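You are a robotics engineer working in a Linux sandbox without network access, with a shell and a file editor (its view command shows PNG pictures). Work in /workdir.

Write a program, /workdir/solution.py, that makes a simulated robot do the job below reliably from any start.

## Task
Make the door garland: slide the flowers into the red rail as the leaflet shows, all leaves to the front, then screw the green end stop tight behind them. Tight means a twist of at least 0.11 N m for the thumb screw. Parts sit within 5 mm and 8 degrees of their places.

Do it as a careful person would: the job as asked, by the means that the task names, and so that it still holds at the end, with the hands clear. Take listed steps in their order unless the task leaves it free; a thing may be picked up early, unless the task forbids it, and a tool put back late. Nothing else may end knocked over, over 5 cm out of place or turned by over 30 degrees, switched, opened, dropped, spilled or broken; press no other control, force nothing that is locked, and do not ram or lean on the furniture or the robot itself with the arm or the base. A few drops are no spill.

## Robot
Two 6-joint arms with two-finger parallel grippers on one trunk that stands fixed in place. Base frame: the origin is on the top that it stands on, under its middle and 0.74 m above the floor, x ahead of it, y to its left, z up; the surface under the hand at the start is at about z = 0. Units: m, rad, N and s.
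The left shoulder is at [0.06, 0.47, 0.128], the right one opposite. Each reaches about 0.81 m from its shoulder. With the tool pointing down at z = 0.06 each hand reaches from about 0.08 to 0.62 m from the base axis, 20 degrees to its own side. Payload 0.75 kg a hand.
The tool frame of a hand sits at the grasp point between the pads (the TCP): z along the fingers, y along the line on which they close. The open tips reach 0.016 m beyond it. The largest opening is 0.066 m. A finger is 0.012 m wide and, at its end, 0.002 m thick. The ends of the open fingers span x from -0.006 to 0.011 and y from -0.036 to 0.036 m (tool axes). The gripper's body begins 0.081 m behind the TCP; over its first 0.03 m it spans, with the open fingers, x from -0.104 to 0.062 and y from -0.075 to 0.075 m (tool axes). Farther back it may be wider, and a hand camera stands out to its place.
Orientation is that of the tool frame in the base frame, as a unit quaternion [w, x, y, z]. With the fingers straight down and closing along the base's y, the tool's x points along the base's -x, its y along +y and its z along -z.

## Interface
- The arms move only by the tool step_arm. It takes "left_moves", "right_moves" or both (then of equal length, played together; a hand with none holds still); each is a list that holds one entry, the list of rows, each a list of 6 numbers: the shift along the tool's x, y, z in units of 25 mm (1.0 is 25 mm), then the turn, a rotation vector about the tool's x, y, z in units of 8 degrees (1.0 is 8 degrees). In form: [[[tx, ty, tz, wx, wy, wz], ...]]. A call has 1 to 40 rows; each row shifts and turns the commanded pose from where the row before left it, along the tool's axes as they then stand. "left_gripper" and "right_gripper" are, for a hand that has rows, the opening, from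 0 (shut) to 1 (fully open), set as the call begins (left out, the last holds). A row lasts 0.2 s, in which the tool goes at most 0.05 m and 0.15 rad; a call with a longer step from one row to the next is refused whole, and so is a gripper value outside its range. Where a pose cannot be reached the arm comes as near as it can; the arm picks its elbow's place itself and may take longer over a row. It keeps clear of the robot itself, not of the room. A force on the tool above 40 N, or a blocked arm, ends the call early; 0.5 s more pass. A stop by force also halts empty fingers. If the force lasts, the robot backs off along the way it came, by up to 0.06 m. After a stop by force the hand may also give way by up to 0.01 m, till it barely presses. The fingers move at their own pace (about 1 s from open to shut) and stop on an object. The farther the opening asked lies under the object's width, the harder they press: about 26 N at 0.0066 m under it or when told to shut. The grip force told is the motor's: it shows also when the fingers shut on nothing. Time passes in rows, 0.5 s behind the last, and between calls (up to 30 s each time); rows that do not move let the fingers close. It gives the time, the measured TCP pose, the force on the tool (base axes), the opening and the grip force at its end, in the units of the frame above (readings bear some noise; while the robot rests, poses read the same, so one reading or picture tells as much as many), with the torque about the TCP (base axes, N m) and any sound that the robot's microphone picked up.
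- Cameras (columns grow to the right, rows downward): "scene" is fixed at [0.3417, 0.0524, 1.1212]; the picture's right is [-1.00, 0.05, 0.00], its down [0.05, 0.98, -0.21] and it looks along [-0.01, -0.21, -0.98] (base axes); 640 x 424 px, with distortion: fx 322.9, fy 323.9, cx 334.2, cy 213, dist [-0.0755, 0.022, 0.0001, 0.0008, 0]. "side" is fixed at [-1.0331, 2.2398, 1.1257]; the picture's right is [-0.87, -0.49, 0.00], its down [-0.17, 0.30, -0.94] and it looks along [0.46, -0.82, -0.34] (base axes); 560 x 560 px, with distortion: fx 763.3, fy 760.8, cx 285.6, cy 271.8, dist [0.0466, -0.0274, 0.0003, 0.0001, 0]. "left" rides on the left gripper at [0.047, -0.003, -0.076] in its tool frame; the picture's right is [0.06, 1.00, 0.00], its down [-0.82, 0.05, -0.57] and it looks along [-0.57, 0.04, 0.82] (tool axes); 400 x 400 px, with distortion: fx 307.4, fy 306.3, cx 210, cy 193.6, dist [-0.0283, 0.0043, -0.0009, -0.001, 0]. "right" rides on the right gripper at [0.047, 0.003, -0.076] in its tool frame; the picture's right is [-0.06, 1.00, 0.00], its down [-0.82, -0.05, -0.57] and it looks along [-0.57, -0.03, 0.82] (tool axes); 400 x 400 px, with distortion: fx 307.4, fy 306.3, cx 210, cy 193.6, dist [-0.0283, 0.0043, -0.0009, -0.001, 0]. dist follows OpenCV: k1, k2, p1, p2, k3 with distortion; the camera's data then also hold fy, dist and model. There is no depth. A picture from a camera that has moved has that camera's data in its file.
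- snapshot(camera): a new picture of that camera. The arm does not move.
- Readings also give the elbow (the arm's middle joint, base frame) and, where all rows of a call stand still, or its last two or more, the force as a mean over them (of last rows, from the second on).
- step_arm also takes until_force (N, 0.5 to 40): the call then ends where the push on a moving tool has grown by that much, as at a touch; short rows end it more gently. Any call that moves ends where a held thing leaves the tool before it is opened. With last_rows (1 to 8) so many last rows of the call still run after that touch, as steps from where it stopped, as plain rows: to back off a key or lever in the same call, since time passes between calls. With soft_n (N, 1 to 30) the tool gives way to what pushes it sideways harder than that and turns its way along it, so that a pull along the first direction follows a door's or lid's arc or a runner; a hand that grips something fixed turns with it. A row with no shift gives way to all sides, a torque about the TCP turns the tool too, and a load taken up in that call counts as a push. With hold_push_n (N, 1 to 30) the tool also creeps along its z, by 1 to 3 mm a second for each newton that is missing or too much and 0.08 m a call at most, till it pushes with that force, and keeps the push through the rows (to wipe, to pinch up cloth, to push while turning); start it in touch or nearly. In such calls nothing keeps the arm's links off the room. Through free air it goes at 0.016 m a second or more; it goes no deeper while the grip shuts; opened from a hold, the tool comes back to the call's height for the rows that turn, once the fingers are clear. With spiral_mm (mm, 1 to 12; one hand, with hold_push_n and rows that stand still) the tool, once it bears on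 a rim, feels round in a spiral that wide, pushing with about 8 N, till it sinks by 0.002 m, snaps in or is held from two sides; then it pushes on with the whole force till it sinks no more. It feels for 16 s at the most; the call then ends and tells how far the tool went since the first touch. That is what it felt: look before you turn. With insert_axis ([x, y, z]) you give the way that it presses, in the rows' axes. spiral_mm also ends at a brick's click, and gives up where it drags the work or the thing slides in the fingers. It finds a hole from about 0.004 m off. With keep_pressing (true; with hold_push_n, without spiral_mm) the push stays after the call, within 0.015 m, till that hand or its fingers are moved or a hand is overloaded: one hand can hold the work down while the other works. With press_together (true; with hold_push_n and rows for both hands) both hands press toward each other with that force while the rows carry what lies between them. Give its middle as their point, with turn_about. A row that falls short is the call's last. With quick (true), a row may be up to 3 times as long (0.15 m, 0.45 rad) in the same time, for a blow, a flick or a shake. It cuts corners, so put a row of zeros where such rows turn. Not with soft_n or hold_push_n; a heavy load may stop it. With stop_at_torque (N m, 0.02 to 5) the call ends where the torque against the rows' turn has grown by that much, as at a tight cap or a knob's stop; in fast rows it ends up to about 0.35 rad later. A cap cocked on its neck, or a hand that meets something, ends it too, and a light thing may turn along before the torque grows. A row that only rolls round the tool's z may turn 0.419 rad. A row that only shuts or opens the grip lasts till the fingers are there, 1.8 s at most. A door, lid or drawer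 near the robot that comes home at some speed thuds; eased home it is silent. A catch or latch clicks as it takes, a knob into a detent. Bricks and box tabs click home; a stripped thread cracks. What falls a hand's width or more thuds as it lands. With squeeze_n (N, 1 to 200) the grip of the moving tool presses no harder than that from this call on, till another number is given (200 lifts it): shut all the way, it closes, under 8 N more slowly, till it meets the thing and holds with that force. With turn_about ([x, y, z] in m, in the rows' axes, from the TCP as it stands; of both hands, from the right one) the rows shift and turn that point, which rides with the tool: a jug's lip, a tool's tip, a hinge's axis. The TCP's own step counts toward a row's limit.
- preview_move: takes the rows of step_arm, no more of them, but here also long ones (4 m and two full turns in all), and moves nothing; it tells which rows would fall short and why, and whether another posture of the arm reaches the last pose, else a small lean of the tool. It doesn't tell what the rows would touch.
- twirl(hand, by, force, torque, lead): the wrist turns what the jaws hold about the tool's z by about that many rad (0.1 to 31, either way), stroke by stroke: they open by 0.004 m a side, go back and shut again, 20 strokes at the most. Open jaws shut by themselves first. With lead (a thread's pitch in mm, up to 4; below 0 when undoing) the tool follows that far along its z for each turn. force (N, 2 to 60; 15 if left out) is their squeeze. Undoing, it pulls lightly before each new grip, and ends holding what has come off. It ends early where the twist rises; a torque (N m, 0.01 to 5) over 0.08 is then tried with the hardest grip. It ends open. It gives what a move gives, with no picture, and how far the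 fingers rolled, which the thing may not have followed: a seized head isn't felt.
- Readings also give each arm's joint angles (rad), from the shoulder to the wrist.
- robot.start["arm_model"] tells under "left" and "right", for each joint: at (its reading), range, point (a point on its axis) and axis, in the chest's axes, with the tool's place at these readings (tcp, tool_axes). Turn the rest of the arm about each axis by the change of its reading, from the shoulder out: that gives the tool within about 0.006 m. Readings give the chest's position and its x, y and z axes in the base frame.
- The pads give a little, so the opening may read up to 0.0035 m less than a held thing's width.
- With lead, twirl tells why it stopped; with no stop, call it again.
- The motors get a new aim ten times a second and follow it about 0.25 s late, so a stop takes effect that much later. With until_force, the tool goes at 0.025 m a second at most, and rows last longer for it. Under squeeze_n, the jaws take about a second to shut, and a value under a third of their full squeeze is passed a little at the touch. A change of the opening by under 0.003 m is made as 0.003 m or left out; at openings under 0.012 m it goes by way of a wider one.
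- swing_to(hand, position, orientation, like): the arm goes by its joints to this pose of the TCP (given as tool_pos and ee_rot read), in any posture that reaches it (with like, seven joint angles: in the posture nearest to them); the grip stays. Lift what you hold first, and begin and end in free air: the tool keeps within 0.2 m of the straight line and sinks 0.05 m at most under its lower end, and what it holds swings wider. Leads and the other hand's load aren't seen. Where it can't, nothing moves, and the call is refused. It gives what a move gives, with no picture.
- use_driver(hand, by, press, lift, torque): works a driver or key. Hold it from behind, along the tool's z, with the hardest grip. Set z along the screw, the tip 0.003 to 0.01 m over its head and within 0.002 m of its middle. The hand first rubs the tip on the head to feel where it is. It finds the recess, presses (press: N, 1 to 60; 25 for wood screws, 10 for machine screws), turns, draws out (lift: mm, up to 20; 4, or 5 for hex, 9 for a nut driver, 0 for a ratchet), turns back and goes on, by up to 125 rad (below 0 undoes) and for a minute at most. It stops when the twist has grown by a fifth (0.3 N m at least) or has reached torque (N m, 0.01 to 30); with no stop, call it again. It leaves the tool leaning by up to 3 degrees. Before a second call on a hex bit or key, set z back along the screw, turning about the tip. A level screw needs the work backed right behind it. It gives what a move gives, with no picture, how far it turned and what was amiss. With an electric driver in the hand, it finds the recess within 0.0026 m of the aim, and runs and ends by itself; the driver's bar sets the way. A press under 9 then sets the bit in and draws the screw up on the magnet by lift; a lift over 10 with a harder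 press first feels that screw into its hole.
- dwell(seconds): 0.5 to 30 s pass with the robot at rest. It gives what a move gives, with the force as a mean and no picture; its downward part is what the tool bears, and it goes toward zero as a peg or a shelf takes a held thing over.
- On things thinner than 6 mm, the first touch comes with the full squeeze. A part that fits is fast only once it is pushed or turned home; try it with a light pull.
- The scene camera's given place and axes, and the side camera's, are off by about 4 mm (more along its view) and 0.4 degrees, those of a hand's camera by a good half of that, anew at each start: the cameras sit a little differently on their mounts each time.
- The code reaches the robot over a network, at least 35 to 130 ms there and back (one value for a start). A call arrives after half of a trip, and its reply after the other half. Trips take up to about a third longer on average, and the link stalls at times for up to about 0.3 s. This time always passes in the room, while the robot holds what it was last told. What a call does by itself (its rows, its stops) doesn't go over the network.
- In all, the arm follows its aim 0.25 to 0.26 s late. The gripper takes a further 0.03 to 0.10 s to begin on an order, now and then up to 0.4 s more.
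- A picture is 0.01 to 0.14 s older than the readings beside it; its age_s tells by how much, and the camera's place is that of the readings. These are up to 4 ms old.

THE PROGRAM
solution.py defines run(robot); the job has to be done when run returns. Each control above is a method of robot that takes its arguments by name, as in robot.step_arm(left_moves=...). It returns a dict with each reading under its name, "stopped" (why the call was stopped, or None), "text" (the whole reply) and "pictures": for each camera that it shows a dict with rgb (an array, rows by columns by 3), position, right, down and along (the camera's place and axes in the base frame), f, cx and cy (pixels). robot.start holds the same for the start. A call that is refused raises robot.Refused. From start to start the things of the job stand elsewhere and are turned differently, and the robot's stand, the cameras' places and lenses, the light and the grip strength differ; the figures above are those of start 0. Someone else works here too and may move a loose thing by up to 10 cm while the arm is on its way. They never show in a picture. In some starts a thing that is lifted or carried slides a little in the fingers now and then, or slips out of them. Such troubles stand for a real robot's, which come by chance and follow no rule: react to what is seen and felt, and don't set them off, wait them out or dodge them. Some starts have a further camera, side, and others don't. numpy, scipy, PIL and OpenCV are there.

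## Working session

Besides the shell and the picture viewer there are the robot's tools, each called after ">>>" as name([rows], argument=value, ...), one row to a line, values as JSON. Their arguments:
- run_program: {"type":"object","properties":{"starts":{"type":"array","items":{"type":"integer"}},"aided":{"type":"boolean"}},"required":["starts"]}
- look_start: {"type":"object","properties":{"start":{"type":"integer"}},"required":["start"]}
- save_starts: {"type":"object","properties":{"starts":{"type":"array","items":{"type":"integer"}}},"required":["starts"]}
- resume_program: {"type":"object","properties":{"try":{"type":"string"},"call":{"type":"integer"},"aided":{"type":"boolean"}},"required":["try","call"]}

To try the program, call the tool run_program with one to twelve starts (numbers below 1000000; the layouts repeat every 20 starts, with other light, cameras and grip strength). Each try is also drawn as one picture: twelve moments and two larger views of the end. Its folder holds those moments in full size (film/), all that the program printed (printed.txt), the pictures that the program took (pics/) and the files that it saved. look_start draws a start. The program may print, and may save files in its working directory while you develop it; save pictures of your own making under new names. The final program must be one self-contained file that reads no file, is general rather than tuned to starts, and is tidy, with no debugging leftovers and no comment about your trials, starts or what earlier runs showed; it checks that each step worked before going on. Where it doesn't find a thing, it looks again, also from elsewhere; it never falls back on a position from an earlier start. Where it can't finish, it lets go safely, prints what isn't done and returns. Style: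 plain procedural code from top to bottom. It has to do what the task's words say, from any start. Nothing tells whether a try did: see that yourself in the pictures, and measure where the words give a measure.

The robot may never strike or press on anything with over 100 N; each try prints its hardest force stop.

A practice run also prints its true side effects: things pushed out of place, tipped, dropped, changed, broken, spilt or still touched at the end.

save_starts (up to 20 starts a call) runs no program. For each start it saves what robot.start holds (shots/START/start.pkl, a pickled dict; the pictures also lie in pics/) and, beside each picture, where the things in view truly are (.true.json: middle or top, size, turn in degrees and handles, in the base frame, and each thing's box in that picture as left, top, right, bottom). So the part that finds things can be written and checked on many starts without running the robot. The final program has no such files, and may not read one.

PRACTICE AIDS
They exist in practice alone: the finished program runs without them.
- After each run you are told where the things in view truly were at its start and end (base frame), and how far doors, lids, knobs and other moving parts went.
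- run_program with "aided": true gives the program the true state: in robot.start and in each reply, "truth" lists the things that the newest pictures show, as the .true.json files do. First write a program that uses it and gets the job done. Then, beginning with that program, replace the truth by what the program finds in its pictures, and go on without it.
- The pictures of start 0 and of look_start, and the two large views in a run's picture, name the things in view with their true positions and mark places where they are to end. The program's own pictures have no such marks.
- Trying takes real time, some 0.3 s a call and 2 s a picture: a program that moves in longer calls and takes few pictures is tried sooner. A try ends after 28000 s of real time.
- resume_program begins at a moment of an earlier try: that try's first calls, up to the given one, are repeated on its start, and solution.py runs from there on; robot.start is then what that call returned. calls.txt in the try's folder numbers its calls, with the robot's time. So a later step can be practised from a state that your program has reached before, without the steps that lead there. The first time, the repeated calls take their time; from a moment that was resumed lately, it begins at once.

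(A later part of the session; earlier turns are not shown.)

```bash
cd /workdir && cp solution.py bak/022/solution_final.py && ls runs/022_start139 runs/022_start139/film && ls runs/022_start139/pics | wc -l && cat src/80_job.py
```

```text
runs/022_start139:
calls.txt
film
film.png
pics
printed.txt
solution.py

runs/022_start139/film:
00_0s.png
01_88s.png
02_230s.png
03_398s.png
04_640s.png
05_810s.png
06_1059s.png
07_1241s.png
08_1487s.png
09_1649s.png
10_1899s.png
11_2090s.png
692
# ---------------------------------------------------------------- the job

TWIST = 0.2  # N m, with a margin over the 0.11 that counts as tight


def rail_in(view):
    """The rail's frame as a picture shows it; the rail has a little play in its blocks."""
    others = placed_models(S["loose"] + S["fixed"] + load_in(view)) + [(BOARD_PARTS[2:], S["board"])]
    spread = [0.001, 0.001, 0.0003, 0.001, 0.001, 0.004]
    pose, found, _ = fit([view], RAIL_PARTS, S["board"], spread, reaches=(5, 3, 3), spacing=3, others=others)
    LOG('rail', found=found, at=step_between(S["board"], pose, np.zeros(3)))
    return pose if found > 0.4 else S["rail"]


def bay_poses(kind):
    """The poses of a thing, in the rail's frame, at which it is to be let go."""
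    if kind == GOLD:
        return [frame([0, 0, RAIL_FLOOR], turn(yaw * DEG * Z)) for yaw in ALL_ROUND]
    place = [0, -0.0005 if kind == GREEN else 0.002, RAIL_FLOOR]
    return [frame(place, turn(yaw * Z)) for yaw in ([0, math.pi] if kind in (WHITE, GREEN) else [0])]


def stands_in_rail(thing, first, last):
    """Whether a flower or the stop stands square on the rail's floor, between two places along it."""
    pose = inverse(S["rail"]) @ thing["pose"]
    x, y, z = pose[:3, 3]
    square = abs(pose[0, 0]) if thing["kind"] in (WHITE, GREEN) else pose[0, 0]
    return (first < y < last and abs(x) < 0.002 and abs(z - RAIL_FLOOR) < 0.0025
            and square > math.cos(5 * DEG) and tilt_of(pose) < 5 * DEG)


def is_seated(thing):
    """Whether a flower stands in the rail, the stop over the screw hole, or the screw in the stop."""
    if thing["kind"] == GOLD:
        x, y, z = apply(inverse(S["rail"]), thing["pose"][:3, 3])
        upright = tilt_of(thing["pose"]) < 10 * DEG
        return upright and math.hypot(x, y) < 0.004 and z < RAIL_FLOOR + 0.006 and not thing.get("spins idly")
    return stands_in_rail(thing, -0.0035, 0.0035) if thing["kind"] == GREEN else stands_in_rail(thing, -0.005, 0.36)


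def hover_over_bay(goal, height):
    """Holds the load over its place till it sits still in the fingers. Returns the tool's pose for that place,
    or None if the load has turned so far that the hand would not fit there."""
    held = S["held"]
    travel("right", shifted(S["board"] @ goal @ inverse(held["hold"]), (height + 0.014) * Z))
    for attempt in range(3):
        before = held["hold"]
        S["rail"] = rail_in(look_at_load("right"))
        change = step_between(before, held["hold"], np.zeros(3))
        pose = S["rail"] @ goal @ inverse(held["hold"])
        if visit("right", pose, held["width"], S["loose"] + S["fixed"])[0] == math.inf:
            return None
        if attempt and np.linalg.norm(change[:3]) < 0.001 and np.linalg.norm(change[3:]) < 2 * DEG:
            break
        go("right", [shifted(pose, (height + 0.003) * Z)], 0.05)
        settle("right", shifted(pose, height * Z), held["hold"][:3, 3], 0.0008, 3, Z)
    return pose


def find_stop(view):
    """Finds the end stop anew in the open end. If it has been upset, it has to be set in again."""
    stop, others = S["fixed"][-1], S["loose"] + S["fixed"][:-1] + load_in(view)
    free_pixels(view, others)
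    if overlap([view], KINDS[GREEN]["parts"], stop["pose"])[1] < 200:
        return stop
    guesses = [stop["pose"]] + [S["rail"] @ frame([0, y * MM, RAIL_FLOOR]) for y in (2, -2, -6, -10)]
    fits = [judged([view], GREEN, guess, placed_models(others)) for guess in guesses]
    seen = max(fits, key=lambda thing: thing["quality"])
    LOG('stop', q=seen["quality"], gain=seen["gain"], at=(inverse(S["rail"]) @ seen["pose"])[:3, 3], tilt=tilt_of(seen["pose"]))
    if seen["quality"] < 0.35 or not stands_in_rail(seen, -0.012, 0.005):
        S["fixed"].pop()
        raise Setback("the end stop is out of its place")
    stop.update(seen)
    return stop


def lower_screw(goal):
    """Feels the held screw into the stop's hole and sets it on the thread; tells whether it went in.
    Where the tip lands on the stop instead, its height is known, and so its place along the line of sight."""
    held = S["held"]
    axes, tip = (S["rail"] @ goal @ inverse(held["hold"]))[:3, :3], held["hold"][:3, 3]

    def tip_at(place):
        return frame(place - axes @ tip, axes)

    def lower_to(height):
        return move("right", [shifted(tool("right"), (height - apply(tool("right"), tip)[2]) * Z)], 0.03)

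    view = look("right")
    for _ in range(8):
        mouth = apply(find_stop(view)["pose"], STOP_HEIGHT * Z)
        go("right", [tip_at(mouth + 0.004 * Z)], 0.03)
        settle("right", tip_at(mouth + 0.002 * Z), tip, 0.0004, 6, Z)
        stopped = lower_to(mouth[2] - 0.004)
        view = look("right")
        depth = mouth[2] - apply(view["tool"], tip)[2]
        LOG('touch', depth=depth, off=apply(view["tool"], tip) - mouth)
        if depth > 0.0024 and not stopped:
            thread = apply(S["rail"], RAIL_FLOOR * Z)
            go("right", [tip_at(thread + 0.006 * Z)], 0.03)
            settle("right", tip_at(thread + 0.004 * Z), tip, 0.0005, 4, Z)
            for _ in range(3):
                if apply(tool("right"), tip)[2] > thread[2] + 0.0002:
                    lower_to(thread[2] - 0.001)
            return True
        landed = on_level(view, seen_at(view, apply(view["tool"], tip)), mouth[2])
        tip = (tip + apply(inverse(view["tool"]), landed)) / 2
        go("right", [shifted(tool("right"), 0.012 * Z)], 0.04)
        before = held["hold"]
        view = look_at_load("right")
        if np.linalg.norm(held["hold"][:3, 3] - before[:3, 3]) > 0.0015:
            axes, tip = (S["rail"] @ goal @ inverse(held["hold"]))[:3, :3], held["hold"][:3, 3]
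    return False


def seat(plan):
    """Takes the held thing to the open end of the rail and sets it in."""
    held, goal = S["held"], inverse(S["board"]) @ plan["goal"]
    pose = hover_over_bay(goal, 0.024 if held["kind"] == GOLD else 0.011)
    if pose is None:
        return put_down("right")
    if held["kind"] == GOLD:
        expect(lower_screw(goal), "the screw did not go into its hole")
        held["thing"]["spins idly"] = False
    else:
        go("right", [shifted(pose, 0.007 * Z)], 0.03)
        settle("right", shifted(pose, 0.0055 * Z), held["hold"][:3, 3], tries=4, slack=Z)
        go("right", [shifted(pose, 0.0005 * Z)], 0.03)
    S["rail"] = rail_in(let_go("right"))


def board_moved(pose):
    return max(math.dist(apply(pose, corner), apply(S["board"], corner)) for corner in BOARD_PARTS[0]["points"])


def watch_board():
    """Takes an overview. The board lies loose: if it has been shifted, the rail has gone with it,
    and the arms have to find their bearings anew."""
    view = overview()
    pose, found = fit_board(view, S["board"])
    LOG('board', far=board_moved(pose), found=found)
    if found > 0.5 and board_moved(pose) < 0.003:
        return view
    for hand in HANDS:
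        park(hand)
    view = overview()
    pose = find_board(view)
    expect(pose is not None, "the board is not to be seen")
    LOG('board2', far=board_moved(pose))
    if board_moved(pose) > 0.003:
        shift = pose @ inverse(S["board"])
        for thing in S["fixed"]:
            thing["pose"] = shift @ thing["pose"]
        S.update(board=pose, rail=shift @ S["rail"], stale=True)
        forget_sightings()
    return view


def next_step(kind):
    """Does one step towards having a thing of this kind in the open end; returns the thing once it is there."""
    view = watch_board()
    if S["stale"]:
        survey()
    else:
        check_places(view)
    mine = [thing for thing in S["loose"] if thing["kind"] == kind]
    expect(mine, f"no {KINDS[kind]['name']} was found")
    seated = [thing for thing in mine if is_under_lips(thing)] + [thing for thing in mine if is_seated(thing)]
    blocking = [thing for thing in S["loose"] if in_lane(thing["kind"], thing["pose"]) and not is_under_lips(thing)]
    goals = [S["board"] @ pose for pose in bay_poses(kind)]

    def effort(thing):
        cost, plan = plan_delivery(thing, goals)
        far = math.dist(thing["pose"][:3, 3], shoulder("right"))
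        return cost + 5 * far + 3 * tilt_of(thing["pose"]) - 20 * any(thing is other for other in blocking), plan, thing

    _, plan, thing = (0, None, seated[0]) if seated else min(map(effort, mine), key=lambda entry: entry[0])
    blocking = [other for other in blocking if other is not thing]
    if blocking:
        relay(blocking[0])
    elif seated:
        return thing
    elif not plan:
        relay(thing)
    elif take(plan):
        seat(plan)
    return None


def pusher_at(thing, y):
    """The pose of the nearly shut fingers behind a flower at this place along the rail."""
    pitch = -20 - 125 * max(0.0, y - 0.15)
    behind = 0.014 if thing["kind"] == WHITE else 0.0155
    return S["rail"] @ frame([0, y - behind, 0.028], down(90 * DEG, pitch * DEG)) @ frame([0.0016, 0, -TIP])


def push(thing, y, end):
    """Pushes a flower along the rail from y to end, draws back and looks where it has got to."""
    set_grip("right", 0.004, rest=0)
    start = pusher_at(thing, y - 0.012)
    travel("right", shifted(start, 0.02 * Z))
    go("right", [start], 0.05)
    settle("right", pusher_at(thing, y - 0.008), (0, 0, TIP), 0.001, 3, S["rail"][:3, 1])
    if end - y > 0.02:
        steps = np.linspace(y, end - 0.012, 2 + int((end - y) / 0.05))[1:]
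        go("right", [pusher_at(thing, step) for step in steps], 0.06)
    go("right", [pusher_at(thing, end - 0.003)], 0.03)
    settle("right", pusher_at(thing, end), (0, 0, TIP), 0.0012, 2)
    go("right", [shifted(pusher_at(thing, end - back), up * Z) for back, up in ((0.012, 0.005), (0.02, 0.035))], 0.08)
    set_grip("right", FULL_OPENING, rest=0)
    for back, up in ((0.02, 0.055), (0.05, 0.09)):
        go("right", [shifted(pusher_at(thing, end - back), up * Z)], 0.03)
        view = look("right")
        S["rail"] = rail_in(view)
        seen = flower_in_rail([view], thing["kind"], max(y - 0.005, end - 0.06))
        if seen:
            return thing.update(seen)
    raise Setback("a flower did not slide along the rail")


def slide_home(thing):
    """Slides a flower under the lips and then as far as it goes; tells whether it was seen to get there."""
    end, more = next_place(), 0.0
    for _ in range(5):
        y = apply(inverse(S["rail"]), thing["pose"][:3, 3])[1]
        if more and y > end - 0.0015 - more:
            return True
        if y < 0.025 and end > 0.05:
            push(thing, y, 0.04)
        else:
            push(thing, min(y, end), end + more)
            more += 0.0007
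    return False


def tighten(screw):
    """Turns the screw down stroke by stroke; tells whether it got tight. Fingers that slip round the knob would
    drag the light rail along, so they grip as hard as they can and a stroke ends where the twist is reached."""
    spot = apply(S["rail"], (RAIL_FLOOR + 0.032 + TIP) * Z)
    roll = readings_for("right", frame(spot, down(90 * DEG)))[5]
    pose = frame(spot, down(90 * DEG + roll + 2.6))
    set_grip("right", 0.038, rest=0)
    travel("right", backed(pose, HOVER))
    arrive("right", pose, -Z, (0, 0, TIP))
    for _ in range(18):
        set_grip("right", 0, rest=5, squeeze_n=200)
        expect(abs(opening("right") - 0.0244) < 0.003, "the fingers missed the screw's knob")
        q = read_joints("right")
        stroke = [q + [0, 0, 0, 0, 0, 0.06 * row] for row in range(1, 39)]
        stopped = follow("right", stroke, touching=True, stop_at_torque=TWIST)
        tight = stopped and read_joints("right")[5] - q[5] < 0.3
        set_grip("right", 0.036, rest=3)
        expect(not stopped or "torque grew" in stopped, f"the right arm was stopped: {stopped}")
        if tight:
            break
        if read_joints("right")[5] > 0.3:
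            go("right", [pose], 0.16)
        settle("right", frame(spot, tool("right")[:3, :3]), (0, 0, TIP), tries=4)
    go("right", [backed(tool("right"), HOVER)], 0.05)
    screw["spins idly"] = not tight
    return tight


def make_garland():
    """Gets one part after the other into its place for good, with a limited number of goes at each."""
    goes = [16] * len(STEPS) + [0]
    while goes[len(S["fixed"])]:
        goes[len(S["fixed"])] -= 1
        kind = STEPS[len(S["fixed"])]
        try:
            thing = next_step(kind)
            if thing and (kind == GREEN or (tighten(thing) if kind == GOLD else slide_home(thing))):
                S["loose"] = [other for other in S["loose"] if other is not thing]
                S["fixed"].append(thing)
                S["setbacks"] = 0
        except (Setback, S["robot"].Refused) as trouble:
            print("Looking again, since", trouble)
            recover()


def find_the_work():
    for hand in HANDS:
        move(hand, [PARK[hand]], 0.22)
    for _ in range(3):
        view = overview()
        S["board"] = S["rail"] = find_board(view)
        if S["board"] is not None:
            S["leaflet"] = find_leaflet(view)
            return True
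    return False


def run(robot):
    start_arms(robot)
    start_cameras()
    S.update(loose=[], fixed=[], tried=[], held=None, stale=True, surveys=0, setbacks=0)
    S["clutter"] = np.zeros(FIELD_SIZE[::-1])
    if not find_the_work():
        print("Not done: the board with the rail was not found.")
        return
    make_garland()
    for hand in HANDS:
        move(hand, route(hand, PARK[hand], 0.2) or [lifted(tool(hand))], 0.2)
    left = [KINDS[kind]["name"] for kind in STEPS[len(S["fixed"]):]]
    print("Not done: " + ", ".join(left) if left else "The garland is made and its screw is tight.")
```

View /workdir/runs/022_start139/film.png

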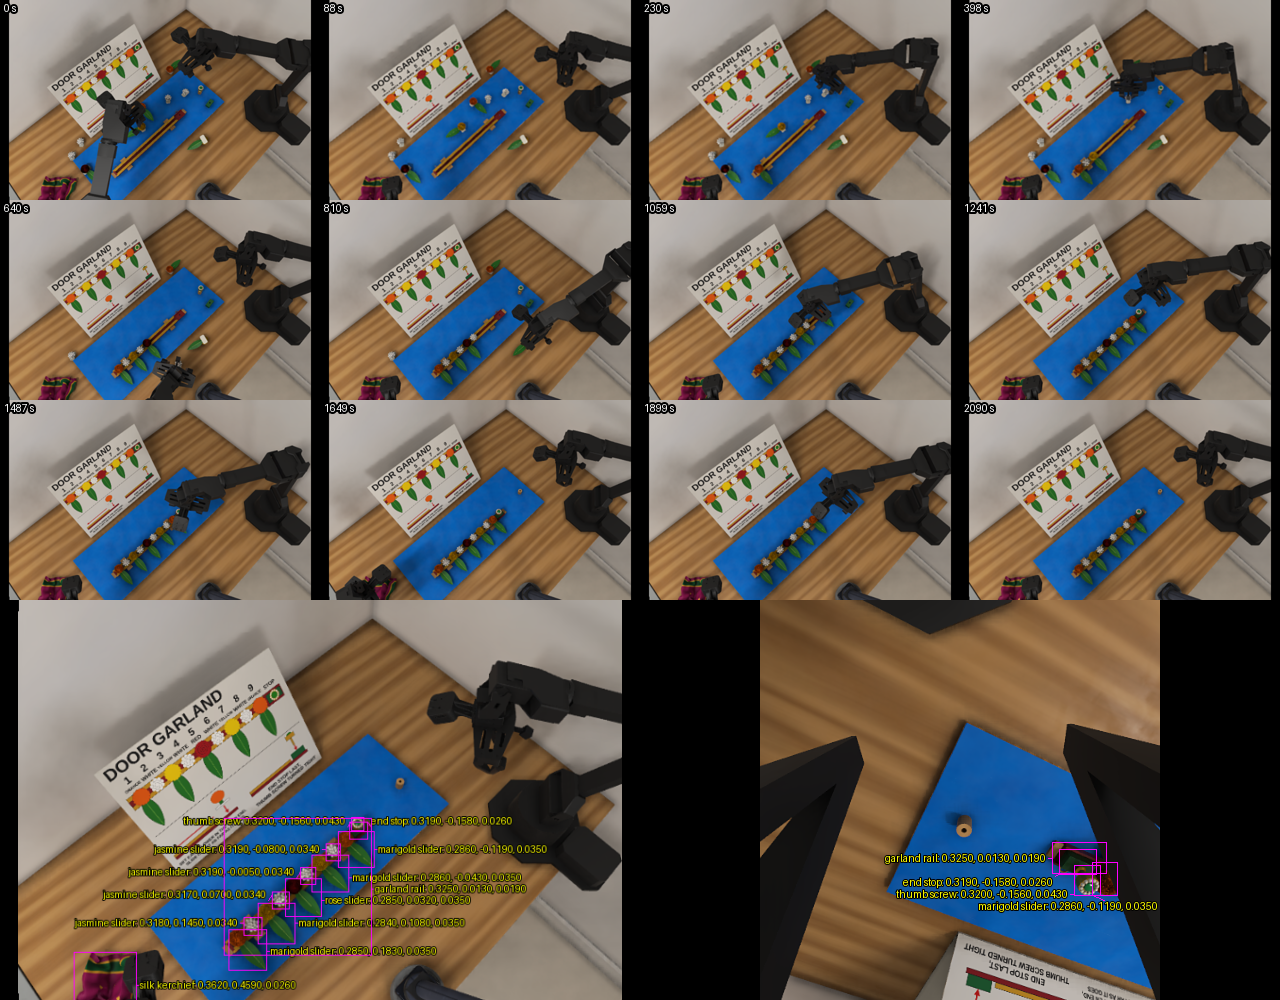

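```bash
cd /workdir && awk '{print substr($0,1,170)}' runs/022_start139/calls.txt | awk -F'[ :]' '1' | sed -n '600,720p'; ls runs/022_start139/pics | sed -n '255,320p' | tr '\n' ' '
```

```text
600 1034.1 s step_arm
601 1035.2 s step_arm
602 1039.1 s step_arm
603 1041.1 s step_arm
604 1047.0 s step_arm
605 1047.2 s snapshot
606 1048.5 s step_arm
607 1048.6 s snapshot
608 1050.2 s step_arm
609 1051.3 s step_arm
610 1052.3 s step_arm
611 1053.4 s step_arm
612 1055.2 s step_arm
613 1056.7 s step_arm
614 1057.9 s step_arm
615 1058.0 s snapshot
616 1058.6 s snapshot
617 1065.2 s step_arm
618 1066.6 s step_arm
619 1067.7 s step_arm
620 1068.8 s step_arm
621 1069.8 s step_arm
622 1071.5 s step_arm
623 1072.7 s step_arm
624 1073.7 s step_arm
625 1074.8 s step_arm
626 1076.2 s step_arm
627 1077.8 s step_arm
628 1078.0 s snapshot
629 1078.5 s snapshot
630 1080.9 s step_arm
631 1081.0 s snapshot
632 1082.6 s step_arm
633 1083.6 s step_arm
634 1084.7 s step_arm
635 1085.7 s step_arm
636 1086.8 s step_arm
637 1087.8 s step_arm
638 1088.9 s step_arm
639 1089.9 s step_arm
640 1091.0 s step_arm
641 1093.8 s step_arm
642 1095.0 s step_arm
643 1097.9 s step_arm
644 1098.0 s snapshot
645 1099.5 s step_arm
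646 1100.6 s step_arm
647 1101.7 s step_arm
648 1102.7 s step_arm
649 1102.9 s snapshot
650 1104.2 s step_arm
651 1105.2 s step_arm
652 1106.2 s step_arm
653 1107.3 s step_arm
654 1108.3 s step_arm
655 1109.3 s step_arm
656 1111.0 s step_arm
657 1112.7 s step_arm
658 1113.9 s step_arm
659 1114.1 s snapshot
660 1114.5 s snapshot
661 1114.9 s snapshot
662 1120.9 s step_arm
663 1121.1 s snapshot
664 1122.5 s step_arm
665 1123.6 s step_arm
666 1124.6 s step_arm
667 1125.7 s step_arm
668 1126.7 s step_arm
669 1129.6 s step_arm
670 1131.0 s step_arm
671 1133.7 s step_arm
672 1133.8 s snapshot
673 1135.3 s step_arm
674 1136.4 s step_arm
675 1136.5 s snapshot
676 1137.1 s snapshot
677 1138.7 s step_arm
678 1139.7 s step_arm
679 1140.8 s step_arm
680 1141.8 s step_arm
681 1142.9 s step_arm
682 1143.9 s step_arm
683 1145.0 s step_arm
684 1146.0 s step_arm
685 1146.1 s snapshot
686 1147.4 s step_arm
687 1148.5 s step_arm
688 1149.6 s step_arm
689 1150.6 s step_arm
690 1152.4 s step_arm
691 1153.8 s step_arm
692 1155.1 s step_arm
693 1155.2 s snapshot
694 1155.6 s snapshot
695 1161.6 s step_arm
696 1161.7 s snapshot
697 1165.3 s step_arm
698 1165.4 s snapshot
699 1169.9 s step_arm
700 1170.0 s snapshot
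701 1176.4 s step_arm
702 1176.5 s snapshot
703 1178.1 s step_arm
704 1179.7 s step_arm
705 1179.8 s snapshot
706 1183.3 s step_arm
707 1185.1 s step_arm
708 1185.3 s snapshot
709 1193.0 s step_arm
710 1193.1 s snapshot
711 1195.5 s step_arm
712 1195.8 s snapshot
713 1198.5 s step_arm
714 1198.7 s snapshot
715 1203.7 s step_arm
716 1203.8 s snapshot
717 1208.8 s step_arm
718 1211.3 s step_arm
719 1211.4 s snapshot
720 1214.3 s step_arm
182_right.json 182_right.png 183_scene.json 183_scene.png 185_right.json 185_right.png 198_right.json 198_right.png 201_right.json 201_right.png 203_right.json 203_right.png 214_right.json 214_right.png 215_scene.json 215_scene.png 226_right.json 226_right.png 238_right.json 238_right.png 239_scene.json 239_scene.png 241_right.json 241_right.png 256_right.json 256_right.png 261_right.json 261_right.png 272_right.json 272_right.png 273_scene.json 273_scene.png 285_right.json 285_right.png 295_right.json 295_right.png 296_scene.json 296_scene.png 299_left.json 299_left.png 312_left.json 312_left.png 324_left.json 324_left.png 325_scene.json 325_scene.png 328_right.json 328_right.png 339_right.json 339_right.png 343_right.json 343_right.png 353_right.json 353_right.png 354_scene.json 354_scene.png 365_right.json 365_right.png 374_right.json 374_right.png 375_scene.json 375_scene.png 378_left.json 378_left.png 394_left.json 394_left.png 
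```

```bash
cd /workdir && cat src/50_find.py
```

```text
# ---------------------------------------------------------------- finding the board, the leaflet and the loose things

ORDER = [ORANGE, WHITE, YELLOW, WHITE, ROSE, WHITE, YELLOW, WHITE, ORANGE]  # as the leaflet shows
STEPS = ORDER + [GREEN, GOLD]
BOARD_TOP, RAIL_FLOOR, STOP_HEIGHT = 0.012, 0.006, 0.015
FOOT_LENGTH, LAST_PLACE = 0.038, 0.345


def fit_board(view, guess):
    return fit([view], BOARD_PARTS[:2], guess, [0.02, 0.02, 1e-5, 1e-5, 1e-5, 0.05], reaches=(6, 4, 3, 3, 3))[:2]


def find_board(view):
    """The rail's frame from the fixed camera, or None."""
    blue = cv2.morphologyEx((view["paints"][BLUE] > 0.9).astype(np.uint8), cv2.MORPH_OPEN, np.ones((3, 3)))
    points = on_level(view, np.argwhere(blue)[:, ::-1], BOARD_TOP)[:, :2]
    points = points[(np.abs(points - [0.35, 0.0]) < [0.3, 0.5]).all(1)]
    if len(points) < 2000:
        return None
    middle, sides, angle = cv2.minAreaRect(points.astype(np.float32))
    fits = []
    for half_turns in (0, 1):
        yaw = (angle + 90 * (sides[0] > sides[1]) + 180 * half_turns) * DEG
        guess = frame([*middle, BOARD_TOP], turn(yaw * Z)) @ frame(-BOARD_PARTS[0]["middle"] * [1, 1, 0])
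        fits.append(fit_board(view, guess))
    view["free"] = np.ones(blue.shape, bool)
    pose, found = max(fits, key=lambda entry: overlap([view], RAIL_PARTS, entry[0])[0])
    return pose if found > 0.5 else None


def find_leaflet(view):
    """The leaflet's frame from the fixed camera: there is paper just inside its front's border and none outside."""
    paper = cv2.morphologyEx((view["paints"][WHITE] > 0.5).astype(np.float32), cv2.MORPH_CLOSE, np.ones((5, 5)))
    paper = cv2.GaussianBlur(paper, (0, 0), 1)
    along, up = np.linspace(-0.19, 0.19, 16), np.linspace(0.01, 0.11, 8)
    inside = [(-0.09, y, 0.02) for y in along] + [(-0.097 + 0.366 * z, y, z) for y in (-0.2, 0.2) for z in up]
    outside = [(-0.106, y, 0.0) for y in along] + [(-0.1 + 0.366 * z, y, z) for y in (-0.222, 0.222) for z in up]
    places = np.array([(x, y, 0) for x in np.arange(0.48, 0.72, 0.005) for y in np.arange(-0.2, 0.2, 0.005)])

    def contrast(yaw):
        within, beyond = (sample(paper, seen_at(view, places[:, None] + points @ turn(yaw * Z).T)).mean(1)
                          for points in (np.array(inside), np.array(outside)))
        return (within - beyond).max(), frame(places[(within - beyond).argmax()], turn(yaw * Z))

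    pose = max((contrast(yaw) for yaw in np.arange(-20, 21, 2) * DEG), key=lambda entry: entry[0])[1]
    return fit([view], TENT["parts"], pose, [0.005, 0.005, 1e-5, 1e-5, 1e-5, 0.03], reaches=(3, 2, 2))[0]


def ground(points, slope=0.01):
    """The height of what lies under some points: table, board or rail. Steps are eased over slope millimetres."""
    x, y, _ = apply(inverse(S["board"]), points).T / MM

    def within(left, right, near, far):
        return np.clip(np.minimum(np.minimum(x - left, right - x), np.minimum(y - near, far - y)) / slope, 0, 1)

    return (BOARD_TOP * within(-94.8, 165.2, -196, 464) + 0.012 * within(-15, 15, -21, 369)
            - 0.006 * within(-12, 12, -21, 25))


def set_down(kind, pose):
    points = apply(pose, KINDS[kind]["wire"])
    return shifted(pose, (ground(points, 7) - points[:, 2]).max() * Z)


def mask_out(view, parts, pose):
    paints, window = drawn(view, [{**piece, "paint": 0} for piece in parts], pose)
    view["free"][window] &= paints == ANY


def free_pixels(view, known, depth=math.inf):
    """Marks the pixels that are not taken up by things already known or, up to a depth, by the robot or the leaflet."""
    if "open" not in view:
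        columns, rows = np.meshgrid(np.arange(0.5, view["size"][0], 2), np.arange(0.5, view["size"][1], 2))
        rays = rays_of(view, np.column_stack([columns.ravel(), rows.ravel()]))
        furniture = [(WIDE_TENT, S["leaflet"]), (MAST["parts"], np.eye(4))]
        furniture += [(PLINTH["parts"], plinth_of(hand)) for hand in HANDS]
        blocked = hidden(view, rays, depth, [(parts, inverse(view["pose"]) @ place) for parts, place in furniture])
        view["open"] = ~blocked.reshape(rows.shape).repeat(2, 0).repeat(2, 1)
    view["free"] = view["open"].copy()
    for thing in known:
        mask_out(view, KINDS[thing["kind"]]["parts"], thing["pose"])


def share_map(views, paint, points, radius):
    """How much of a paint the pictures show around each point, and how many of them show the point at all."""
    total, count = np.zeros(points.shape[:-1]), np.zeros(points.shape[:-1])
    for view in views:
        seen = apply(inverse(view["pose"]), points)
        pixels = pixels_of(view, seen)
        inside = ((pixels > 0) & (pixels < view["size"] - 1)).all(-1) & (seen[..., 2] > 0.03)
        weight = inside * sample(view["free"].astype(np.float32), pixels) / (0.1 + (seen ** 2).sum(-1))
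        total += weight * sample(view["paints"][paint] ** 2, pixels)
        count += weight
    total, count = (cv2.GaussianBlur(values, (0, 0), radius) for values in (total, count))
    return total / (count + 1.0), count


def spots_of(views, kind, middle, half):
    """Places within a rectangle where a kind's main colour shows, the clearest first."""
    xs, ys = (np.arange(m - h, m + h, 0.003) for m, h in zip(middle, half))
    points = np.stack([*np.meshgrid(xs, ys), np.zeros((len(ys), len(xs)))], -1)
    points[..., 2] = ground(points.reshape(-1, 3)).reshape(points.shape[:2]) + 0.016
    share = share_map(views, kind, points, 2.2)[0]
    share -= 0.7 * cv2.GaussianBlur(share, (0, 0), 12)
    peaks = np.argwhere((share == cv2.dilate(share, np.ones((11, 11)))) & (share > 0.12))
    spots = [points[row, column] for row, column in sorted(peaks, key=lambda peak: -share[tuple(peak)])]
    if kind == GOLD:  # the rail's lips are of the same brass
        places = [apply(inverse(S["board"]), spot) for spot in spots]
        return [spot for spot, (x, y, _) in zip(spots, places) if not (abs(x) < 0.022 and 0.01 < y < 0.38)]
    return spots


def best_views(views, spot, count=3):
    def worth(view):
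        pixels = seen_at(view, spot + 0.02 * np.array([X, -X, Y, -Y, 0 * X, 2 * X, -2 * X, 2 * Y, -2 * Y]))
        pixels = pixels[((pixels > 0) & (pixels < view["size"] - 1)).all(1)].astype(int)
        return view["free"][pixels[:, 1], pixels[:, 0]].sum() ** 2 / np.linalg.norm(spot - view["pose"][:3, 3])
    return [view for view in sorted(views, key=worth, reverse=True)[:count] if worth(view) > 20]


def match(views, parts, pose, found):
    """How well a pose explains the pictures, from -1 to 1, and the area that it explains.
    Both the colours and the share of edges found count; where the colours are plainly right, the edges less."""
    gain, area = overlap(views, parts, pose)
    quality = gain / (area + 60)
    return min(quality, found + 0.1 + max(0.0, quality - 0.75)), gain


def sharpen(views, kind, pose, others=(), reaches=(6, 4, 3, 3)):
    """Fits a thing's edges. One that stands nearly upright on a flat is taken to stand just so."""
    parts, middle = KINDS[kind]["parts"], KINDS[kind]["middle"]
    lean = 0.03 if kind == GREEN else 0.1
    pose, found, _ = fit(views, parts, pose, [0.004, 0.004, 0.002, lean, lean, 0.1], middle, reaches, 3, others)
    if angle_between(pose[:3, 2], Z) < 8 * DEG and kind != GOLD:
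        upright = frame(pose[:3, 3], turn(shortest_turn(pose[:3, 2], Z)) @ pose[:3, :3])
        heights = ground(apply(upright, parts[0]["points"] * 0.8))
        if heights.max() == np.median(heights) and abs(heights.max() - pose[2, 3]) < 0.004:
            upright, as_found, _ = fit(views, parts, at_height(upright, heights.max()),
                                       [0.002, 0.002, 0.0002, 0.002, 0.002, 0.1], np.zeros(3), (4, 3, 3), 3, others)
            if as_found > found - 0.1:
                return upright, as_found
    return pose, found


def judged(views, kind, pose, others=()):
    """A thing with its pose fitted, and how well that explains the pictures."""
    pose, found = sharpen(views, kind, pose, others)
    quality, gain = match(views, KINDS[kind]["parts"], pose, found)
    return {"kind": kind, "pose": pose, "gain": gain, "quality": quality}


def thing_at(views, kind, spot):
    """The thing of this kind that best explains the pictures near a spot: upright if that fits, else any way up."""
    parts, middle = KINDS[kind]["parts"], KINDS[kind]["middle"]

    def best_of(centre, tilts, ways, spread, rounds):
        groups = [[turn(yaw * DEG * Z) @ turn(tilt * DEG * X) @ turn(way * DEG * Z) for yaw in range(0, 360, 12)]
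                  for tilt in tilts for way in ways]
        groups = [[set_down(kind, frame(centre - axes @ middle, axes)) for axes in group] for group in groups]
        spreads = np.array([0.003, 0.003, 0, spread, spread, 0.15])
        best = search(views, parts, groups, spreads, middle, rounds, lambda pose: set_down(kind, pose))
        return judged(views, kind, best)

    thing = best_of(spot, [90 if kind == GOLD else 0], [0], 0, 6)
    for attempt in range(6):
        if thing["quality"] > (0.75 if attempt < 2 else 0.65) or (attempt and thing["gain"] < 200):
            break
        if attempt:
            spot = apply(thing["pose"], middle) + 0.002 * math.sqrt(attempt - 1) * CHANCE.normal(size=3)
        ways = np.array([0] if kind == GOLD else [0, 90] if kind in (WHITE, GREEN) else [0, 90, 180, 270])
        tipped = best_of(spot, (22, 75, 105, 140, 175), ways + 30 * (attempt // 2), 0.12, 9)
        if tipped["gain"] > 1.05 * thing["gain"]:
            thing = tipped
    return thing


def next_place():
    """How far along the rail the next flower belongs."""
    return LAST_PLACE - FOOT_LENGTH * len(S["fixed"])


def flower_in_rail(views, kind, start):
    """A flower in the rail beyond start, known by what shows of it over the lips; or None."""
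    crown = KINDS[kind]["parts"][2:]
    for view in views:
        free_pixels(view, S["fixed"])
    pose = max((S["rail"] @ frame([0, y, RAIL_FLOOR]) for y in np.arange(start, next_place() + 0.006, 0.002)),
               key=lambda pose: overlap(views, crown, pose)[0])
    pose, found, _ = fit(views, crown, pose, [0.001, 0.003, 0.0005, 0.01, 0.01, 0.03], reaches=(4, 3, 3), spacing=3)
    quality, gain = match(views, crown, pose, found)
    LOG('inrail', q=quality, gain=gain, found=found, at=(inverse(S["rail"]) @ pose)[:3, 3], end=next_place())
    return {"kind": kind, "pose": pose} if quality > 0.45 and gain > 150 else None


def is_under_lips(thing):
    pose = inverse(S["rail"]) @ thing["pose"]
    x, y, z = pose[:3, 3]
    in_channel = abs(x) < 0.005 and 0.012 < y < 0.37 and z < RAIL_FLOOR + 0.004
    return thing["kind"] in ORDER and in_channel and tilt_of(pose) < 20 * DEG


def standing_screw(views):
    """The screw, if it stands in its holder or in the end stop; else None."""
    places = [S["board"] @ frame(np.array([*POST, 4.3]) * MM)]
    if len(S["fixed"]) > len(ORDER):
        places.append(S["rail"] @ frame((RAIL_FLOOR - 0.0015) * Z))
    for pose in places:
        gain, area = overlap(best_views(views, apply(pose, 0.04 * Z)), KINDS[GOLD]["parts"][3:], pose)
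        LOG('standing', gain=gain, area=area)
        if gain > 0.3 * area + 60:
            return {"kind": GOLD, "pose": pose}
    return None


def middle_of(thing):
    return apply(thing["pose"], KINDS[thing["kind"]]["middle"])


def is_credible(thing, known):
    """Whether a find suits the pictures and is more than the fringe of a known thing.
    When several looks have led nowhere, a poorer match will do."""
    return (thing["quality"] > (0.45 if S["setbacks"] < 4 else 0.25) and thing["gain"] > 200
            and all(math.dist(middle_of(thing), middle_of(other)) > 0.015 for other in known))


def find_things(views, wanted, known, middle=(0.36, -0.07), half=(0.28, 0.48)):
    """Looks for things of the wanted kinds (a list, with repeats) that are not yet known."""
    things = []
    for kind in KINDS:
        for view in views:
            free_pixels(view, known + things)
        screw = kind == GOLD and kind in wanted and standing_screw(views)
        if screw:
            things.append(screw)
            continue
        count, tried, likely = wanted.count(kind), [], []
        for _ in range(count + 4):
            if sum(thing["quality"] > 0.65 and thing["gain"] > 1300 for thing in likely) >= count:
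                break
            spots = [spot for spot in spots_of(views, kind, middle, half)
                     if all(np.linalg.norm(spot - other) > 0.02 for other in tried)]
            if not spots:
                break
            tried.append(spots[0])
            near = best_views(views, spots[0])
            thing = thing_at(near, kind, spots[0]) if near else None
            if thing and is_credible(thing, known + things + likely):
                likely.append(thing)
                for view in views:
                    mask_out(view, KINDS[kind]["parts"], thing["pose"])
        things += sorted(likely, key=lambda thing: -thing["quality"] * thing["gain"])[:count]
    return things


def map_clutter(views):
    """Takes whatever is neither bare table, board nor a known thing for a heap up to 0.07 m high."""
    xs, ys = (corner + FIELD_CELL * np.arange(size) for corner, size in zip(FIELD_CORNER, FIELD_SIZE))
    points = np.stack([*np.meshgrid(xs, ys), np.zeros((len(ys), len(xs)))], -1)
    for view in views:
        free_pixels(view, S["loose"] + S["fixed"])
    share, count = share_map(views, WOOD, points, 1.5)
    heap = ((share < 0.4) & (count > 1)).astype(np.uint8)
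    on_board = (ground(points.reshape(-1, 3)) > 0).reshape(heap.shape).astype(np.uint8)
    heap[cv2.dilate(on_board, np.ones((7, 7))) > 0] = 0
    for thing in S["loose"]:
        for x, y in (apply(thing["pose"], KINDS[thing["kind"]]["wire"])[:, :2] - FIELD_CORNER) / FIELD_CELL:
            cv2.circle(heap, (round(x), round(y)), 2, 0, -1)
    heap = cv2.morphologyEx(heap, cv2.MORPH_OPEN, np.ones((5, 5)))
    S["clutter"] = np.minimum(0.07, 0.9 * FIELD_CELL * cv2.distanceTransform(heap, cv2.DIST_L2, 3))


def is_gone(view, thing):
    """Whether a picture shows bare table or board where a thing should be."""
    middle = middle_of(thing)
    seen = apply(inverse(view["pose"]), middle + 0.004 * np.array([X, -X, Y, -Y, 0 * X]))
    pixels = pixels_of(view, seen)
    if (seen[:, 2] < 0.03).any() or (pixels < 8).any() or (pixels > view["size"] - 9).any():
        return False
    return sample(view["paints"][WOOD if ground(middle[None])[0] == 0 else BLUE], pixels[None]).min() > 0.9
```

```bash
cd /workdir && cat src/70_handle.py; cat src/25_models.py
```

```text
# ---------------------------------------------------------------- travelling, taking and setting down

TRAVEL_HEIGHT = 0.075
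SOFT_GRIP, FIRM_GRIP = 3, 20
PARK = {hand: frame([0.2, 0.36 * SIDE[hand], 0.26], down(-0.5 * SIDE[hand], 0.2)) for hand in HANDS}
WAYPOINTS = {hand: [frame([0.27, 0.22 * SIDE[hand], 0.13], down(yaw * DEG * SIDE[hand])) for yaw in (-50, 40, -140)]
             for hand in HANDS}

# Places to look from: x, y, z, and the camera's yaw and pitch in degrees.
LOOKOUTS = {
    "right": [(.20, -.28, .26, 20, 15), (.33, -.40, .26, -10, 15), (.45, -.38, .29, 150, 30), (.42, -.22, .29, 170, 35),
              (.40, -.07, .29, 180, 35), (.17, -.05, .27, 180, 25), (.16, -.17, .24, 90, 5), (.29, -.17, .20, 100, 10)],
    "left": [(.20, .27, .26, -20, 15), (.45, .29, .29, -160, 30), (.41, .12, .29, -175, 35), (.17, .10, .27, -180, 25),
             (.30, .20, .20, -100, 10)]}


class Setback(Exception):
    """A step did not work out; the things have to be looked at afresh."""


def expect(condition, trouble):
    if not condition:
        raise Setback(trouble)


def go(hand, poses, speed):
    stopped = move(hand, poses, speed)
    expect(not stopped, f"the {hand} arm was stopped: {stopped}")


def lifted(pose):
    """A pose raised till the hand and its load pass over everything that lies about."""
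    points = [fingers_at(66)["wire"], BODY["wire"]]
    if S["held"]:
        points.append(apply(S["held"]["hold"], KINDS[S["held"]["kind"]]["wire"]))
    return shifted(pose, max(0.0, TRAVEL_HEIGHT - apply(pose, np.vstack(points))[:, 2].min()) * Z)


def route(hand, pose, speed):
    """A way to a pose that the arm can follow clear of the leaflet and the mast, or None."""
    start, end = lifted(tool(hand)), lifted(pose)
    ways = [[]] + [[via] for via in WAYPOINTS[hand]]
    ways += [[frame(WAYPOINTS[hand][0][:3, 3], start[:3, :3]), frame(WAYPOINTS[hand][0][:3, 3], end[:3, :3])]]
    ways += [[first, second] for first in WAYPOINTS[hand] for second in WAYPOINTS[hand] if first is not second]
    least = min(0.015, room_from_furniture(start) - 0.002, room_from_furniture(end) - 0.002)
    for vias in ways:
        stops = [start, *vias, end]
        path = [lifted(step) for a, b in zip(stops, stops[1:]) for step in straight_path(hand, a, b, 0.9 * speed)]
        if all(can_reach(hand, step, -0.02) and room_from_furniture(step) > least for step in path):
            return [start, *path, pose]
    return None


def park(hand):
    if math.dist(tool(hand)[:3, 3], PARK[hand][:3, 3]) > 0.05:
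        go(hand, route(hand, PARK[hand], 0.22) or [lifted(tool(hand)), PARK[hand]], 0.22)


def travel(hand, pose):
    park(HANDS[hand == "left"])
    speed = 0.14 if S["held"] else 0.22
    path = route(hand, pose, speed)
    expect(path, f"the {hand} hand has no way to its place")
    go(hand, path, speed)


def arrive(hand, pose, way, point=(0, 0, 0), within=0.0006):
    """Goes the last bit to a pose along a direction, in steps that keep the joints turning the same way."""
    go(hand, [shifted(pose, -0.016 * way)], 0.08)
    settle(hand, shifted(pose, -0.012 * way), point, 0.001, 3, way)
    go(hand, [shifted(pose, -0.003 * way)], 0.05)
    return settle(hand, pose, point, within)


def survey():
    """Looks the table over with both hands and finds all the things that are not yet in their places."""
    wanted = STEPS[len(S["fixed"]):]
    S["loose"], views = [], []
    aside = min(S["surveys"], 1) * turn(2.4 * S["surveys"] * Z) @ X  # each further survey looks from other places
    for hand in ("left", "right"):
        set_grip(hand, FULL_OPENING, rest=0)
        for x, y, z, yaw, pitch in LOOKOUTS[hand]:
            pose = frame([x, y, z] + 0.03 * aside, down((yaw + 20 * aside[1]) * DEG, pitch * DEG))
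            if room_from_furniture(pose) > 0.015 and can_reach(hand, pose):
                travel(hand, pose)
                views.append((hand, read_joints(hand), look(hand)))
    for hand, q, view in views:
        view["pose"] = camera_at(hand, q, S["errors"][hand])
    views = [view for _, _, view in views]
    sliding = wanted[0] in ORDER and flower_in_rail(views, wanted[0], 0.014)
    things = [sliding] if sliding and is_under_lips(sliding) else []
    things += find_things(views, wanted[len(things):], S["fixed"] + things)
    S["loose"] = things
    map_clutter(views)
    S["stale"], S["surveys"] = False, S["surveys"] + 1


def check_places(view, skip=None):
    gone = [thing for thing in S["loose"] if thing is not skip and is_gone(view, thing)]
    expect(not gone, "a thing is no longer where it was")


def look_closely(hand, thing):
    """Finds a thing anew near its last place, from several sides."""
    middle = middle_of(thing)
    yaw, views = heading(middle - shoulder(hand)), []
    set_grip(hand, FULL_OPENING, rest=0)
    for swing, pitch in ((0, -15), (70, 0), (-70, 0), (180, 25), (0, -35), (120, 15), (-120, 15)):
        axes = down(yaw + swing * DEG, pitch * DEG)
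        pose = frame(middle - 0.085 * axes[:, 2] + 0.02 * axes[:, 0], axes)
        if len(views) < 3 and can_reach(hand, lifted(pose)) and room_from_furniture(lifted(pose)) > 0.015:
            travel(hand, lifted(pose))
            views.append(look(hand))
    found = find_things(views, [thing["kind"]], others_than(thing), middle[:2], (0.045, 0.045)) if views else []
    expect(found, f"the {KINDS[thing['kind']]['name']} is not where it was")
    thing.update(found[0], checked=True)


def recognise(view, thing):
    """Corrects a thing's pose by a picture; tells whether the picture shows it about where it was."""
    others = others_than(thing) + load_in(view)
    free_pixels(view, others)
    seen = judged([view], thing["kind"], thing["pose"], placed_models(others))
    change = step_between(thing["pose"], seen["pose"], KINDS[thing["kind"]]["middle"])
    least = 0.3 if thing.pop("checked", False) else 0.55
    if seen["quality"] < least or np.linalg.norm(change[:3]) > 0.006 or np.linalg.norm(change[3:]) > 12 * DEG:
        return False
    thing.update(seen)
    return True


def take(plan):
    """Picks a thing up. Tells whether it did; if not, the thing lay otherwise than the plan took it to."""
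    hand, thing, grasp = plan["hand"], plan["thing"], plan["grasp"]
    S["tried"].append(thing["pose"] @ grasp["pose"])
    set_grip(hand, FULL_OPENING, rest=0)
    travel(hand, backed(thing["pose"] @ grasp["pose"], HOVER))
    view = look(hand)
    check_places(view)
    if not recognise(view, thing):
        look_closely(hand, thing)
        return False
    pose = thing["pose"] @ grasp["pose"]
    set_grip(hand, plan["width"], rest=0)
    arrive(hand, pose, pose[:3, 2], (PAD, 0, TIP))
    set_grip(hand, 0, rest=8, squeeze_n=FIRM_GRIP if thing["kind"] in (GREEN, GOLD) else SOFT_GRIP)
    expect(0.72 * grasp["width"] < opening(hand) < grasp["width"] + 0.005,
           f"the fingers missed the {KINDS[thing['kind']]['name']}")
    hold = inverse(tool(hand)) @ thing["pose"]
    hold[1, 3] = inverse(grasp["pose"])[1, 3]
    S["loose"] = [other for other in S["loose"] if other is not thing]
    S["held"] = {"kind": thing["kind"], "thing": thing, "hold": hold, "hand": hand,
                 "width": grasp["width"], "soft": grasp["soft"]}
    go(hand, [shifted(tool(hand), 0.02 * Z)], 0.05)
    return True


def look_at_load(hand):
    """Takes a picture and measures how the thing now sits in the fingers."""
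    held = S["held"]
    name, parts = KINDS[held["kind"]]["name"], KINDS[held["kind"]]["parts"]
    expect(opening(hand) > 0.5 * held["width"], f"the {name} slipped out of the fingers")
    if held["soft"]:
        parts = squashed(parts, held["hold"][1, :3], min(1.0, opening(hand) / 0.0325))
    view = look(hand)
    free_pixels(view, [], 0.14)
    centre = apply(inverse(held["hold"]), [PAD, 0, TIP - 0.005])
    axes = np.kron(np.eye(2), view["tool"][:3, :3])
    firmness = axes @ np.diag(np.array([0.003, 0.0007, 0.002, 0.04, 0.08, 0.06]) ** -2.0) @ axes.T

    def refined(guess):
        pose, found, _ = fit([view], parts, guess, firmness, centre, (8, 5, 3, 3), 3)
        gain, area = overlap([view], parts, pose)
        return min(gain / (area + 60) + 0.1, found), pose

    before = view["tool"] @ held["hold"]
    quality, pose = refined(before)
    if quality < 0.7:
        slides = [nudged(before, axes @ [x * MM, 0, z * MM, 0, swing * DEG, 0], centre)
                  for x in (-6, -3, 0, 3, 6) for z in (-3, 0, 3, 6, 9) for swing in range(-60, 61, 10)]
        slides.sort(key=lambda pose: -overlap([view], parts, pose)[0])
        other = max(map(refined, slides[:3]), key=lambda entry: entry[0])
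        if other[0] > quality + 0.1:
            quality, pose = other
    LOG('load', q=quality, change=np.round(step_between(held["hold"], inverse(view["tool"]) @ pose, centre) * [1e3, 1e3, 1e3, 57, 57, 57], 1))
    expect(quality > 0.3, f"the {name} is not to be seen in the fingers")
    held["hold"] = inverse(view["tool"]) @ pose
    return view


def let_go(hand):
    """Opens round the held thing, draws back and looks at it."""
    held = S["held"]
    thing, pose = held["thing"], tool(hand)
    thing["pose"] = pose @ held["hold"]
    width = visit(hand, pose, held["width"], others_than(thing))[1]
    set_grip(hand, max(width, held["width"] + 0.007), rest=4)
    S["held"] = None
    S["loose"].append(thing)
    go(hand, [backed(pose, 0.025)], 0.06)
    set_grip(hand, FULL_OPENING, rest=0)
    go(hand, [backed(pose, HOVER)], 0.06)
    view = look(hand)
    if not recognise(view, thing):
        look_closely(hand, thing)
    return view


def put_down(hand, goal=None):
    """Sets the held thing down at a pose on the table, or wherever there is room for it."""
    held = S["held"]
    thing = held["thing"]
    if goal is not None:
        pose = goal @ inverse(held["hold"])
        travel(hand, shifted(pose, 0.025 * Z))
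        check_places(look_at_load(hand))
        moved = pose @ held["hold"]
        if angle_between(moved[:3, 2], goal[:3, 2]) > 10 * DEG:
            goal = None
        elif tilt_of(goal) > DEG:
            goal = set_down(thing["kind"], moved)
    if goal is None:
        goal = plan_put_down(hand, thing, held["hold"], held["width"], free_spots(thing, hand))[1]
        expect(goal is not None, "there is no room to set a thing down")
        travel(hand, shifted(goal @ inverse(held["hold"]), 0.025 * Z))
    arrive(hand, shifted(goal @ inverse(held["hold"]), 0.001 * Z), -Z, held["hold"][:3, 3], 0.001)
    let_go(hand)


def relay(thing):
    """Moves a thing to a better place or, if no hand can take it, a neighbour that may hem it in."""
    shape = KINDS[thing["kind"]]
    neighbours = [other for other in S["loose"] if other is not thing and not is_under_lips(other)
                  and gap_between(shape, thing["pose"], KINDS[other["kind"]], other["pose"]) < 0.025]
    plan = next(filter(None, map(plan_relay, [thing] + neighbours)), None)
    if plan and take(plan):
        put_down(plan["hand"], plan["goal"])
    expect(plan and plan["thing"] is thing, f"no hand can take the {shape['name']}")


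def recover():
    """Sets down what is held, where there is room or else where it came from, and draws both hands up."""
    held = S["held"]
    for goal in (None, held["thing"]["pose"]) if held else ():
        if S["held"] and opening(held["hand"]) > 0.5 * held["width"]:
            with contextlib.suppress(Setback):
                put_down(held["hand"], goal)
    S.update(held=None, stale=True, setbacks=S["setbacks"] + 1)
    for hand in HANDS:
        if tool(hand)[2, 3] < 0.15:
            set_grip(hand, min(FULL_OPENING, opening(hand) + 0.012), rest=3)
            move(hand, [backed(tool(hand), 0.025), lifted(backed(tool(hand), 0.025))], 0.06)


# ---------------------------------------------------------------- shapes, in millimetres, made of convex parts

def part(paint, points, traced=True):
    points = np.asarray(points, float) * MM
    middle = (points.min(0) + points.max(0)) / 2
    return {"paint": paint, "points": points, "traced": traced, "middle": middle,
            "planes": np.unique(np.round(ConvexHull(points).equations, 6), axis=0).astype(np.float32),
            "radius": np.linalg.norm(points - middle, axis=1).max()}


def prism(paint, plan, low, high, traced=True):
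    return part(paint, [(x, y, z) for z in (low, high) for x, y in plan], traced)


def oblong(xs, ys):
    return [(x, y) for x in xs for y in ys]


def topped(paint, plan, low, high, side=ANY):
    """A prism of which only the top face has a dependable colour."""
    return [prism(paint, plan, high - 0.2, high), prism(side, plan, low, high - 0.2, traced=False)]


def turned(paint, profile, sides=16, at=(0, 0), traced=True):
    ring = np.arange(sides) * 2 * math.pi / sides
    points = [(at[0] + r * math.cos(a), at[1] + r * math.sin(a), z) for r, z in profile for a in ring]
    return part(paint, points, traced)


def rail_parts():
    """The origin lies on the board under the screw hole; y runs to the closed end."""
    parts = topped(RED, oblong((-15, 15), (-21, 369.5)), 0, 6, RED)
    parts += topped(RED, oblong((-10, 10), (364, 369.5)), 6, 13, RED)
    parts.append(turned(DARK, [(2.75, 5.9), (2.75, 6.05)]))
    for s in (-1, 1):
        parts += topped(RED, oblong((12 * s, 15 * s), (-21, 25.2)), 6, 11.1, RED)
        lip = [(15.1 * s, 25.2), (9 * s, 25.2), (5.5 * s, 32.2), (5.5 * s, 364), (15.1 * s, 364)]
        parts += topped(GOLD, lip, 11, 13.1)
        parts.append(prism(ANY, oblong((10.5 * s, 15 * s), (25.2, 369.5)), 6, 11, traced=False))
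    return parts


def board_parts():
    """The board and the blocks that hold the rail, in the rail's frame."""
    parts = topped(BLUE, oblong((-94.8, 165.2), (-196, 464)), -12, 0)
    for ys in ((-32.9, -21.8), (370.2, 381.3)):
        parts += topped(WOOD, oblong((-12, 12), ys), 0, 5.1)
    for s in (-1, 1):
        for ys in ((52.4, 76.3), (297.4, 321.3)):
            parts += topped(WOOD, oblong((15.7 * s, 27.1 * s), ys), 0, 7.1)
    return parts


def finger_parts(width, margin=0):
    parts = []
    for s in (-1, 1):
        inner, more = width / MM / 2 - margin, 2 * margin
        tip = [(x, s * (inner + y), 16.1 + margin) for x in (-1.6 - margin, 8.4 + margin) for y in (0, 2 + more)]
        root = [(x, s * (inner + y), -55) for x in (-27.2 - margin, 22.1 + margin) for y in (7.1, 34.7 + more)]
        parts.append(part(DARK, tip + root))
    return parts


def slider_parts(paint):
    """The origin lies under the middle of the foot; y runs along the foot and the leaf points to -x."""
    foot = [(a * x, b * y) for a in (-1, 1) for b in (-1, 1) for x, y in ((10, 15), (7, 19))]
    parts = [prism(WHITE, foot, 0, 3.2), turned(GREEN, [(4.1, 3.2), (4.1, 11)], 8),
             turned(GREEN, [(8.5, 11), (8.5, 12.2)], 12)]
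    if paint == WHITE:
        buds = turned(WHITE, [(8, 17.5), (13.2, 20.5), (14.2, 23.5), (12, 27), (7.5, 30.3), (2, 32)])
        return parts + [turned(GREEN, [(3, 12.2), (7, 17.5)], 8), {**buds, "trust": 0.25}]
    leaf = [(-x, s * w, 11.9 - x / 64 + z) for s in (-1, 1) for z in (-0.3, 0.3) for x, w in
            ((6, 4.5), (14, 9.4), (25, 13.2), (38, 14.7), (51, 13.4), (64, 9.7), (74, 5.5), (83, 0.2))]
    radii = (7, 14.4, 16.5, 17.9, 15.2, 7) if paint == ROSE else (11, 17.2, 18, 16.7, 12.9, 6)
    head = turned(paint, list(zip(radii, (13, 16.5, 21.5, 26, 30.5, 34))), 20)
    return parts + [part(GREEN, leaf), {**head, "trust": 0.4 if paint == ROSE else 1.0}]


def squashed(parts, across, share):
    """A soft thing's parts as the fingers squeeze them along a direction."""
    scale = np.eye(3) - (1 - share) * np.outer(across, across)
    return [{**piece, **part(piece["paint"], piece["points"] @ scale / MM, piece["traced"])} for piece in parts]


def stop_parts():
    return [prism(GREEN, oblong((-9.9, 9.9), (-19, 19)), 0, 15), turned(DARK, [(3.2, 14.9), (3.2, 15.05)])]


def screw_parts():
    """The origin lies at the tip."""
    parts = [turned(GOLD, [(r, low), (r, high)]) for r, low, high in
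             ((2.2, 0, 18), (6.9, 18, 20.4), (4.4, 20.4, 34.2), (12.2, 34.2, 46.3))]
    return parts + [{**turned(WHITE, [(11.6, 46.3), (10.6, 48.7)]), "trust": 0.4}, turned(GREEN, [(7, 48.6), (4, 49)])]


RAIL_PARTS, BOARD_PARTS = rail_parts(), board_parts()
```

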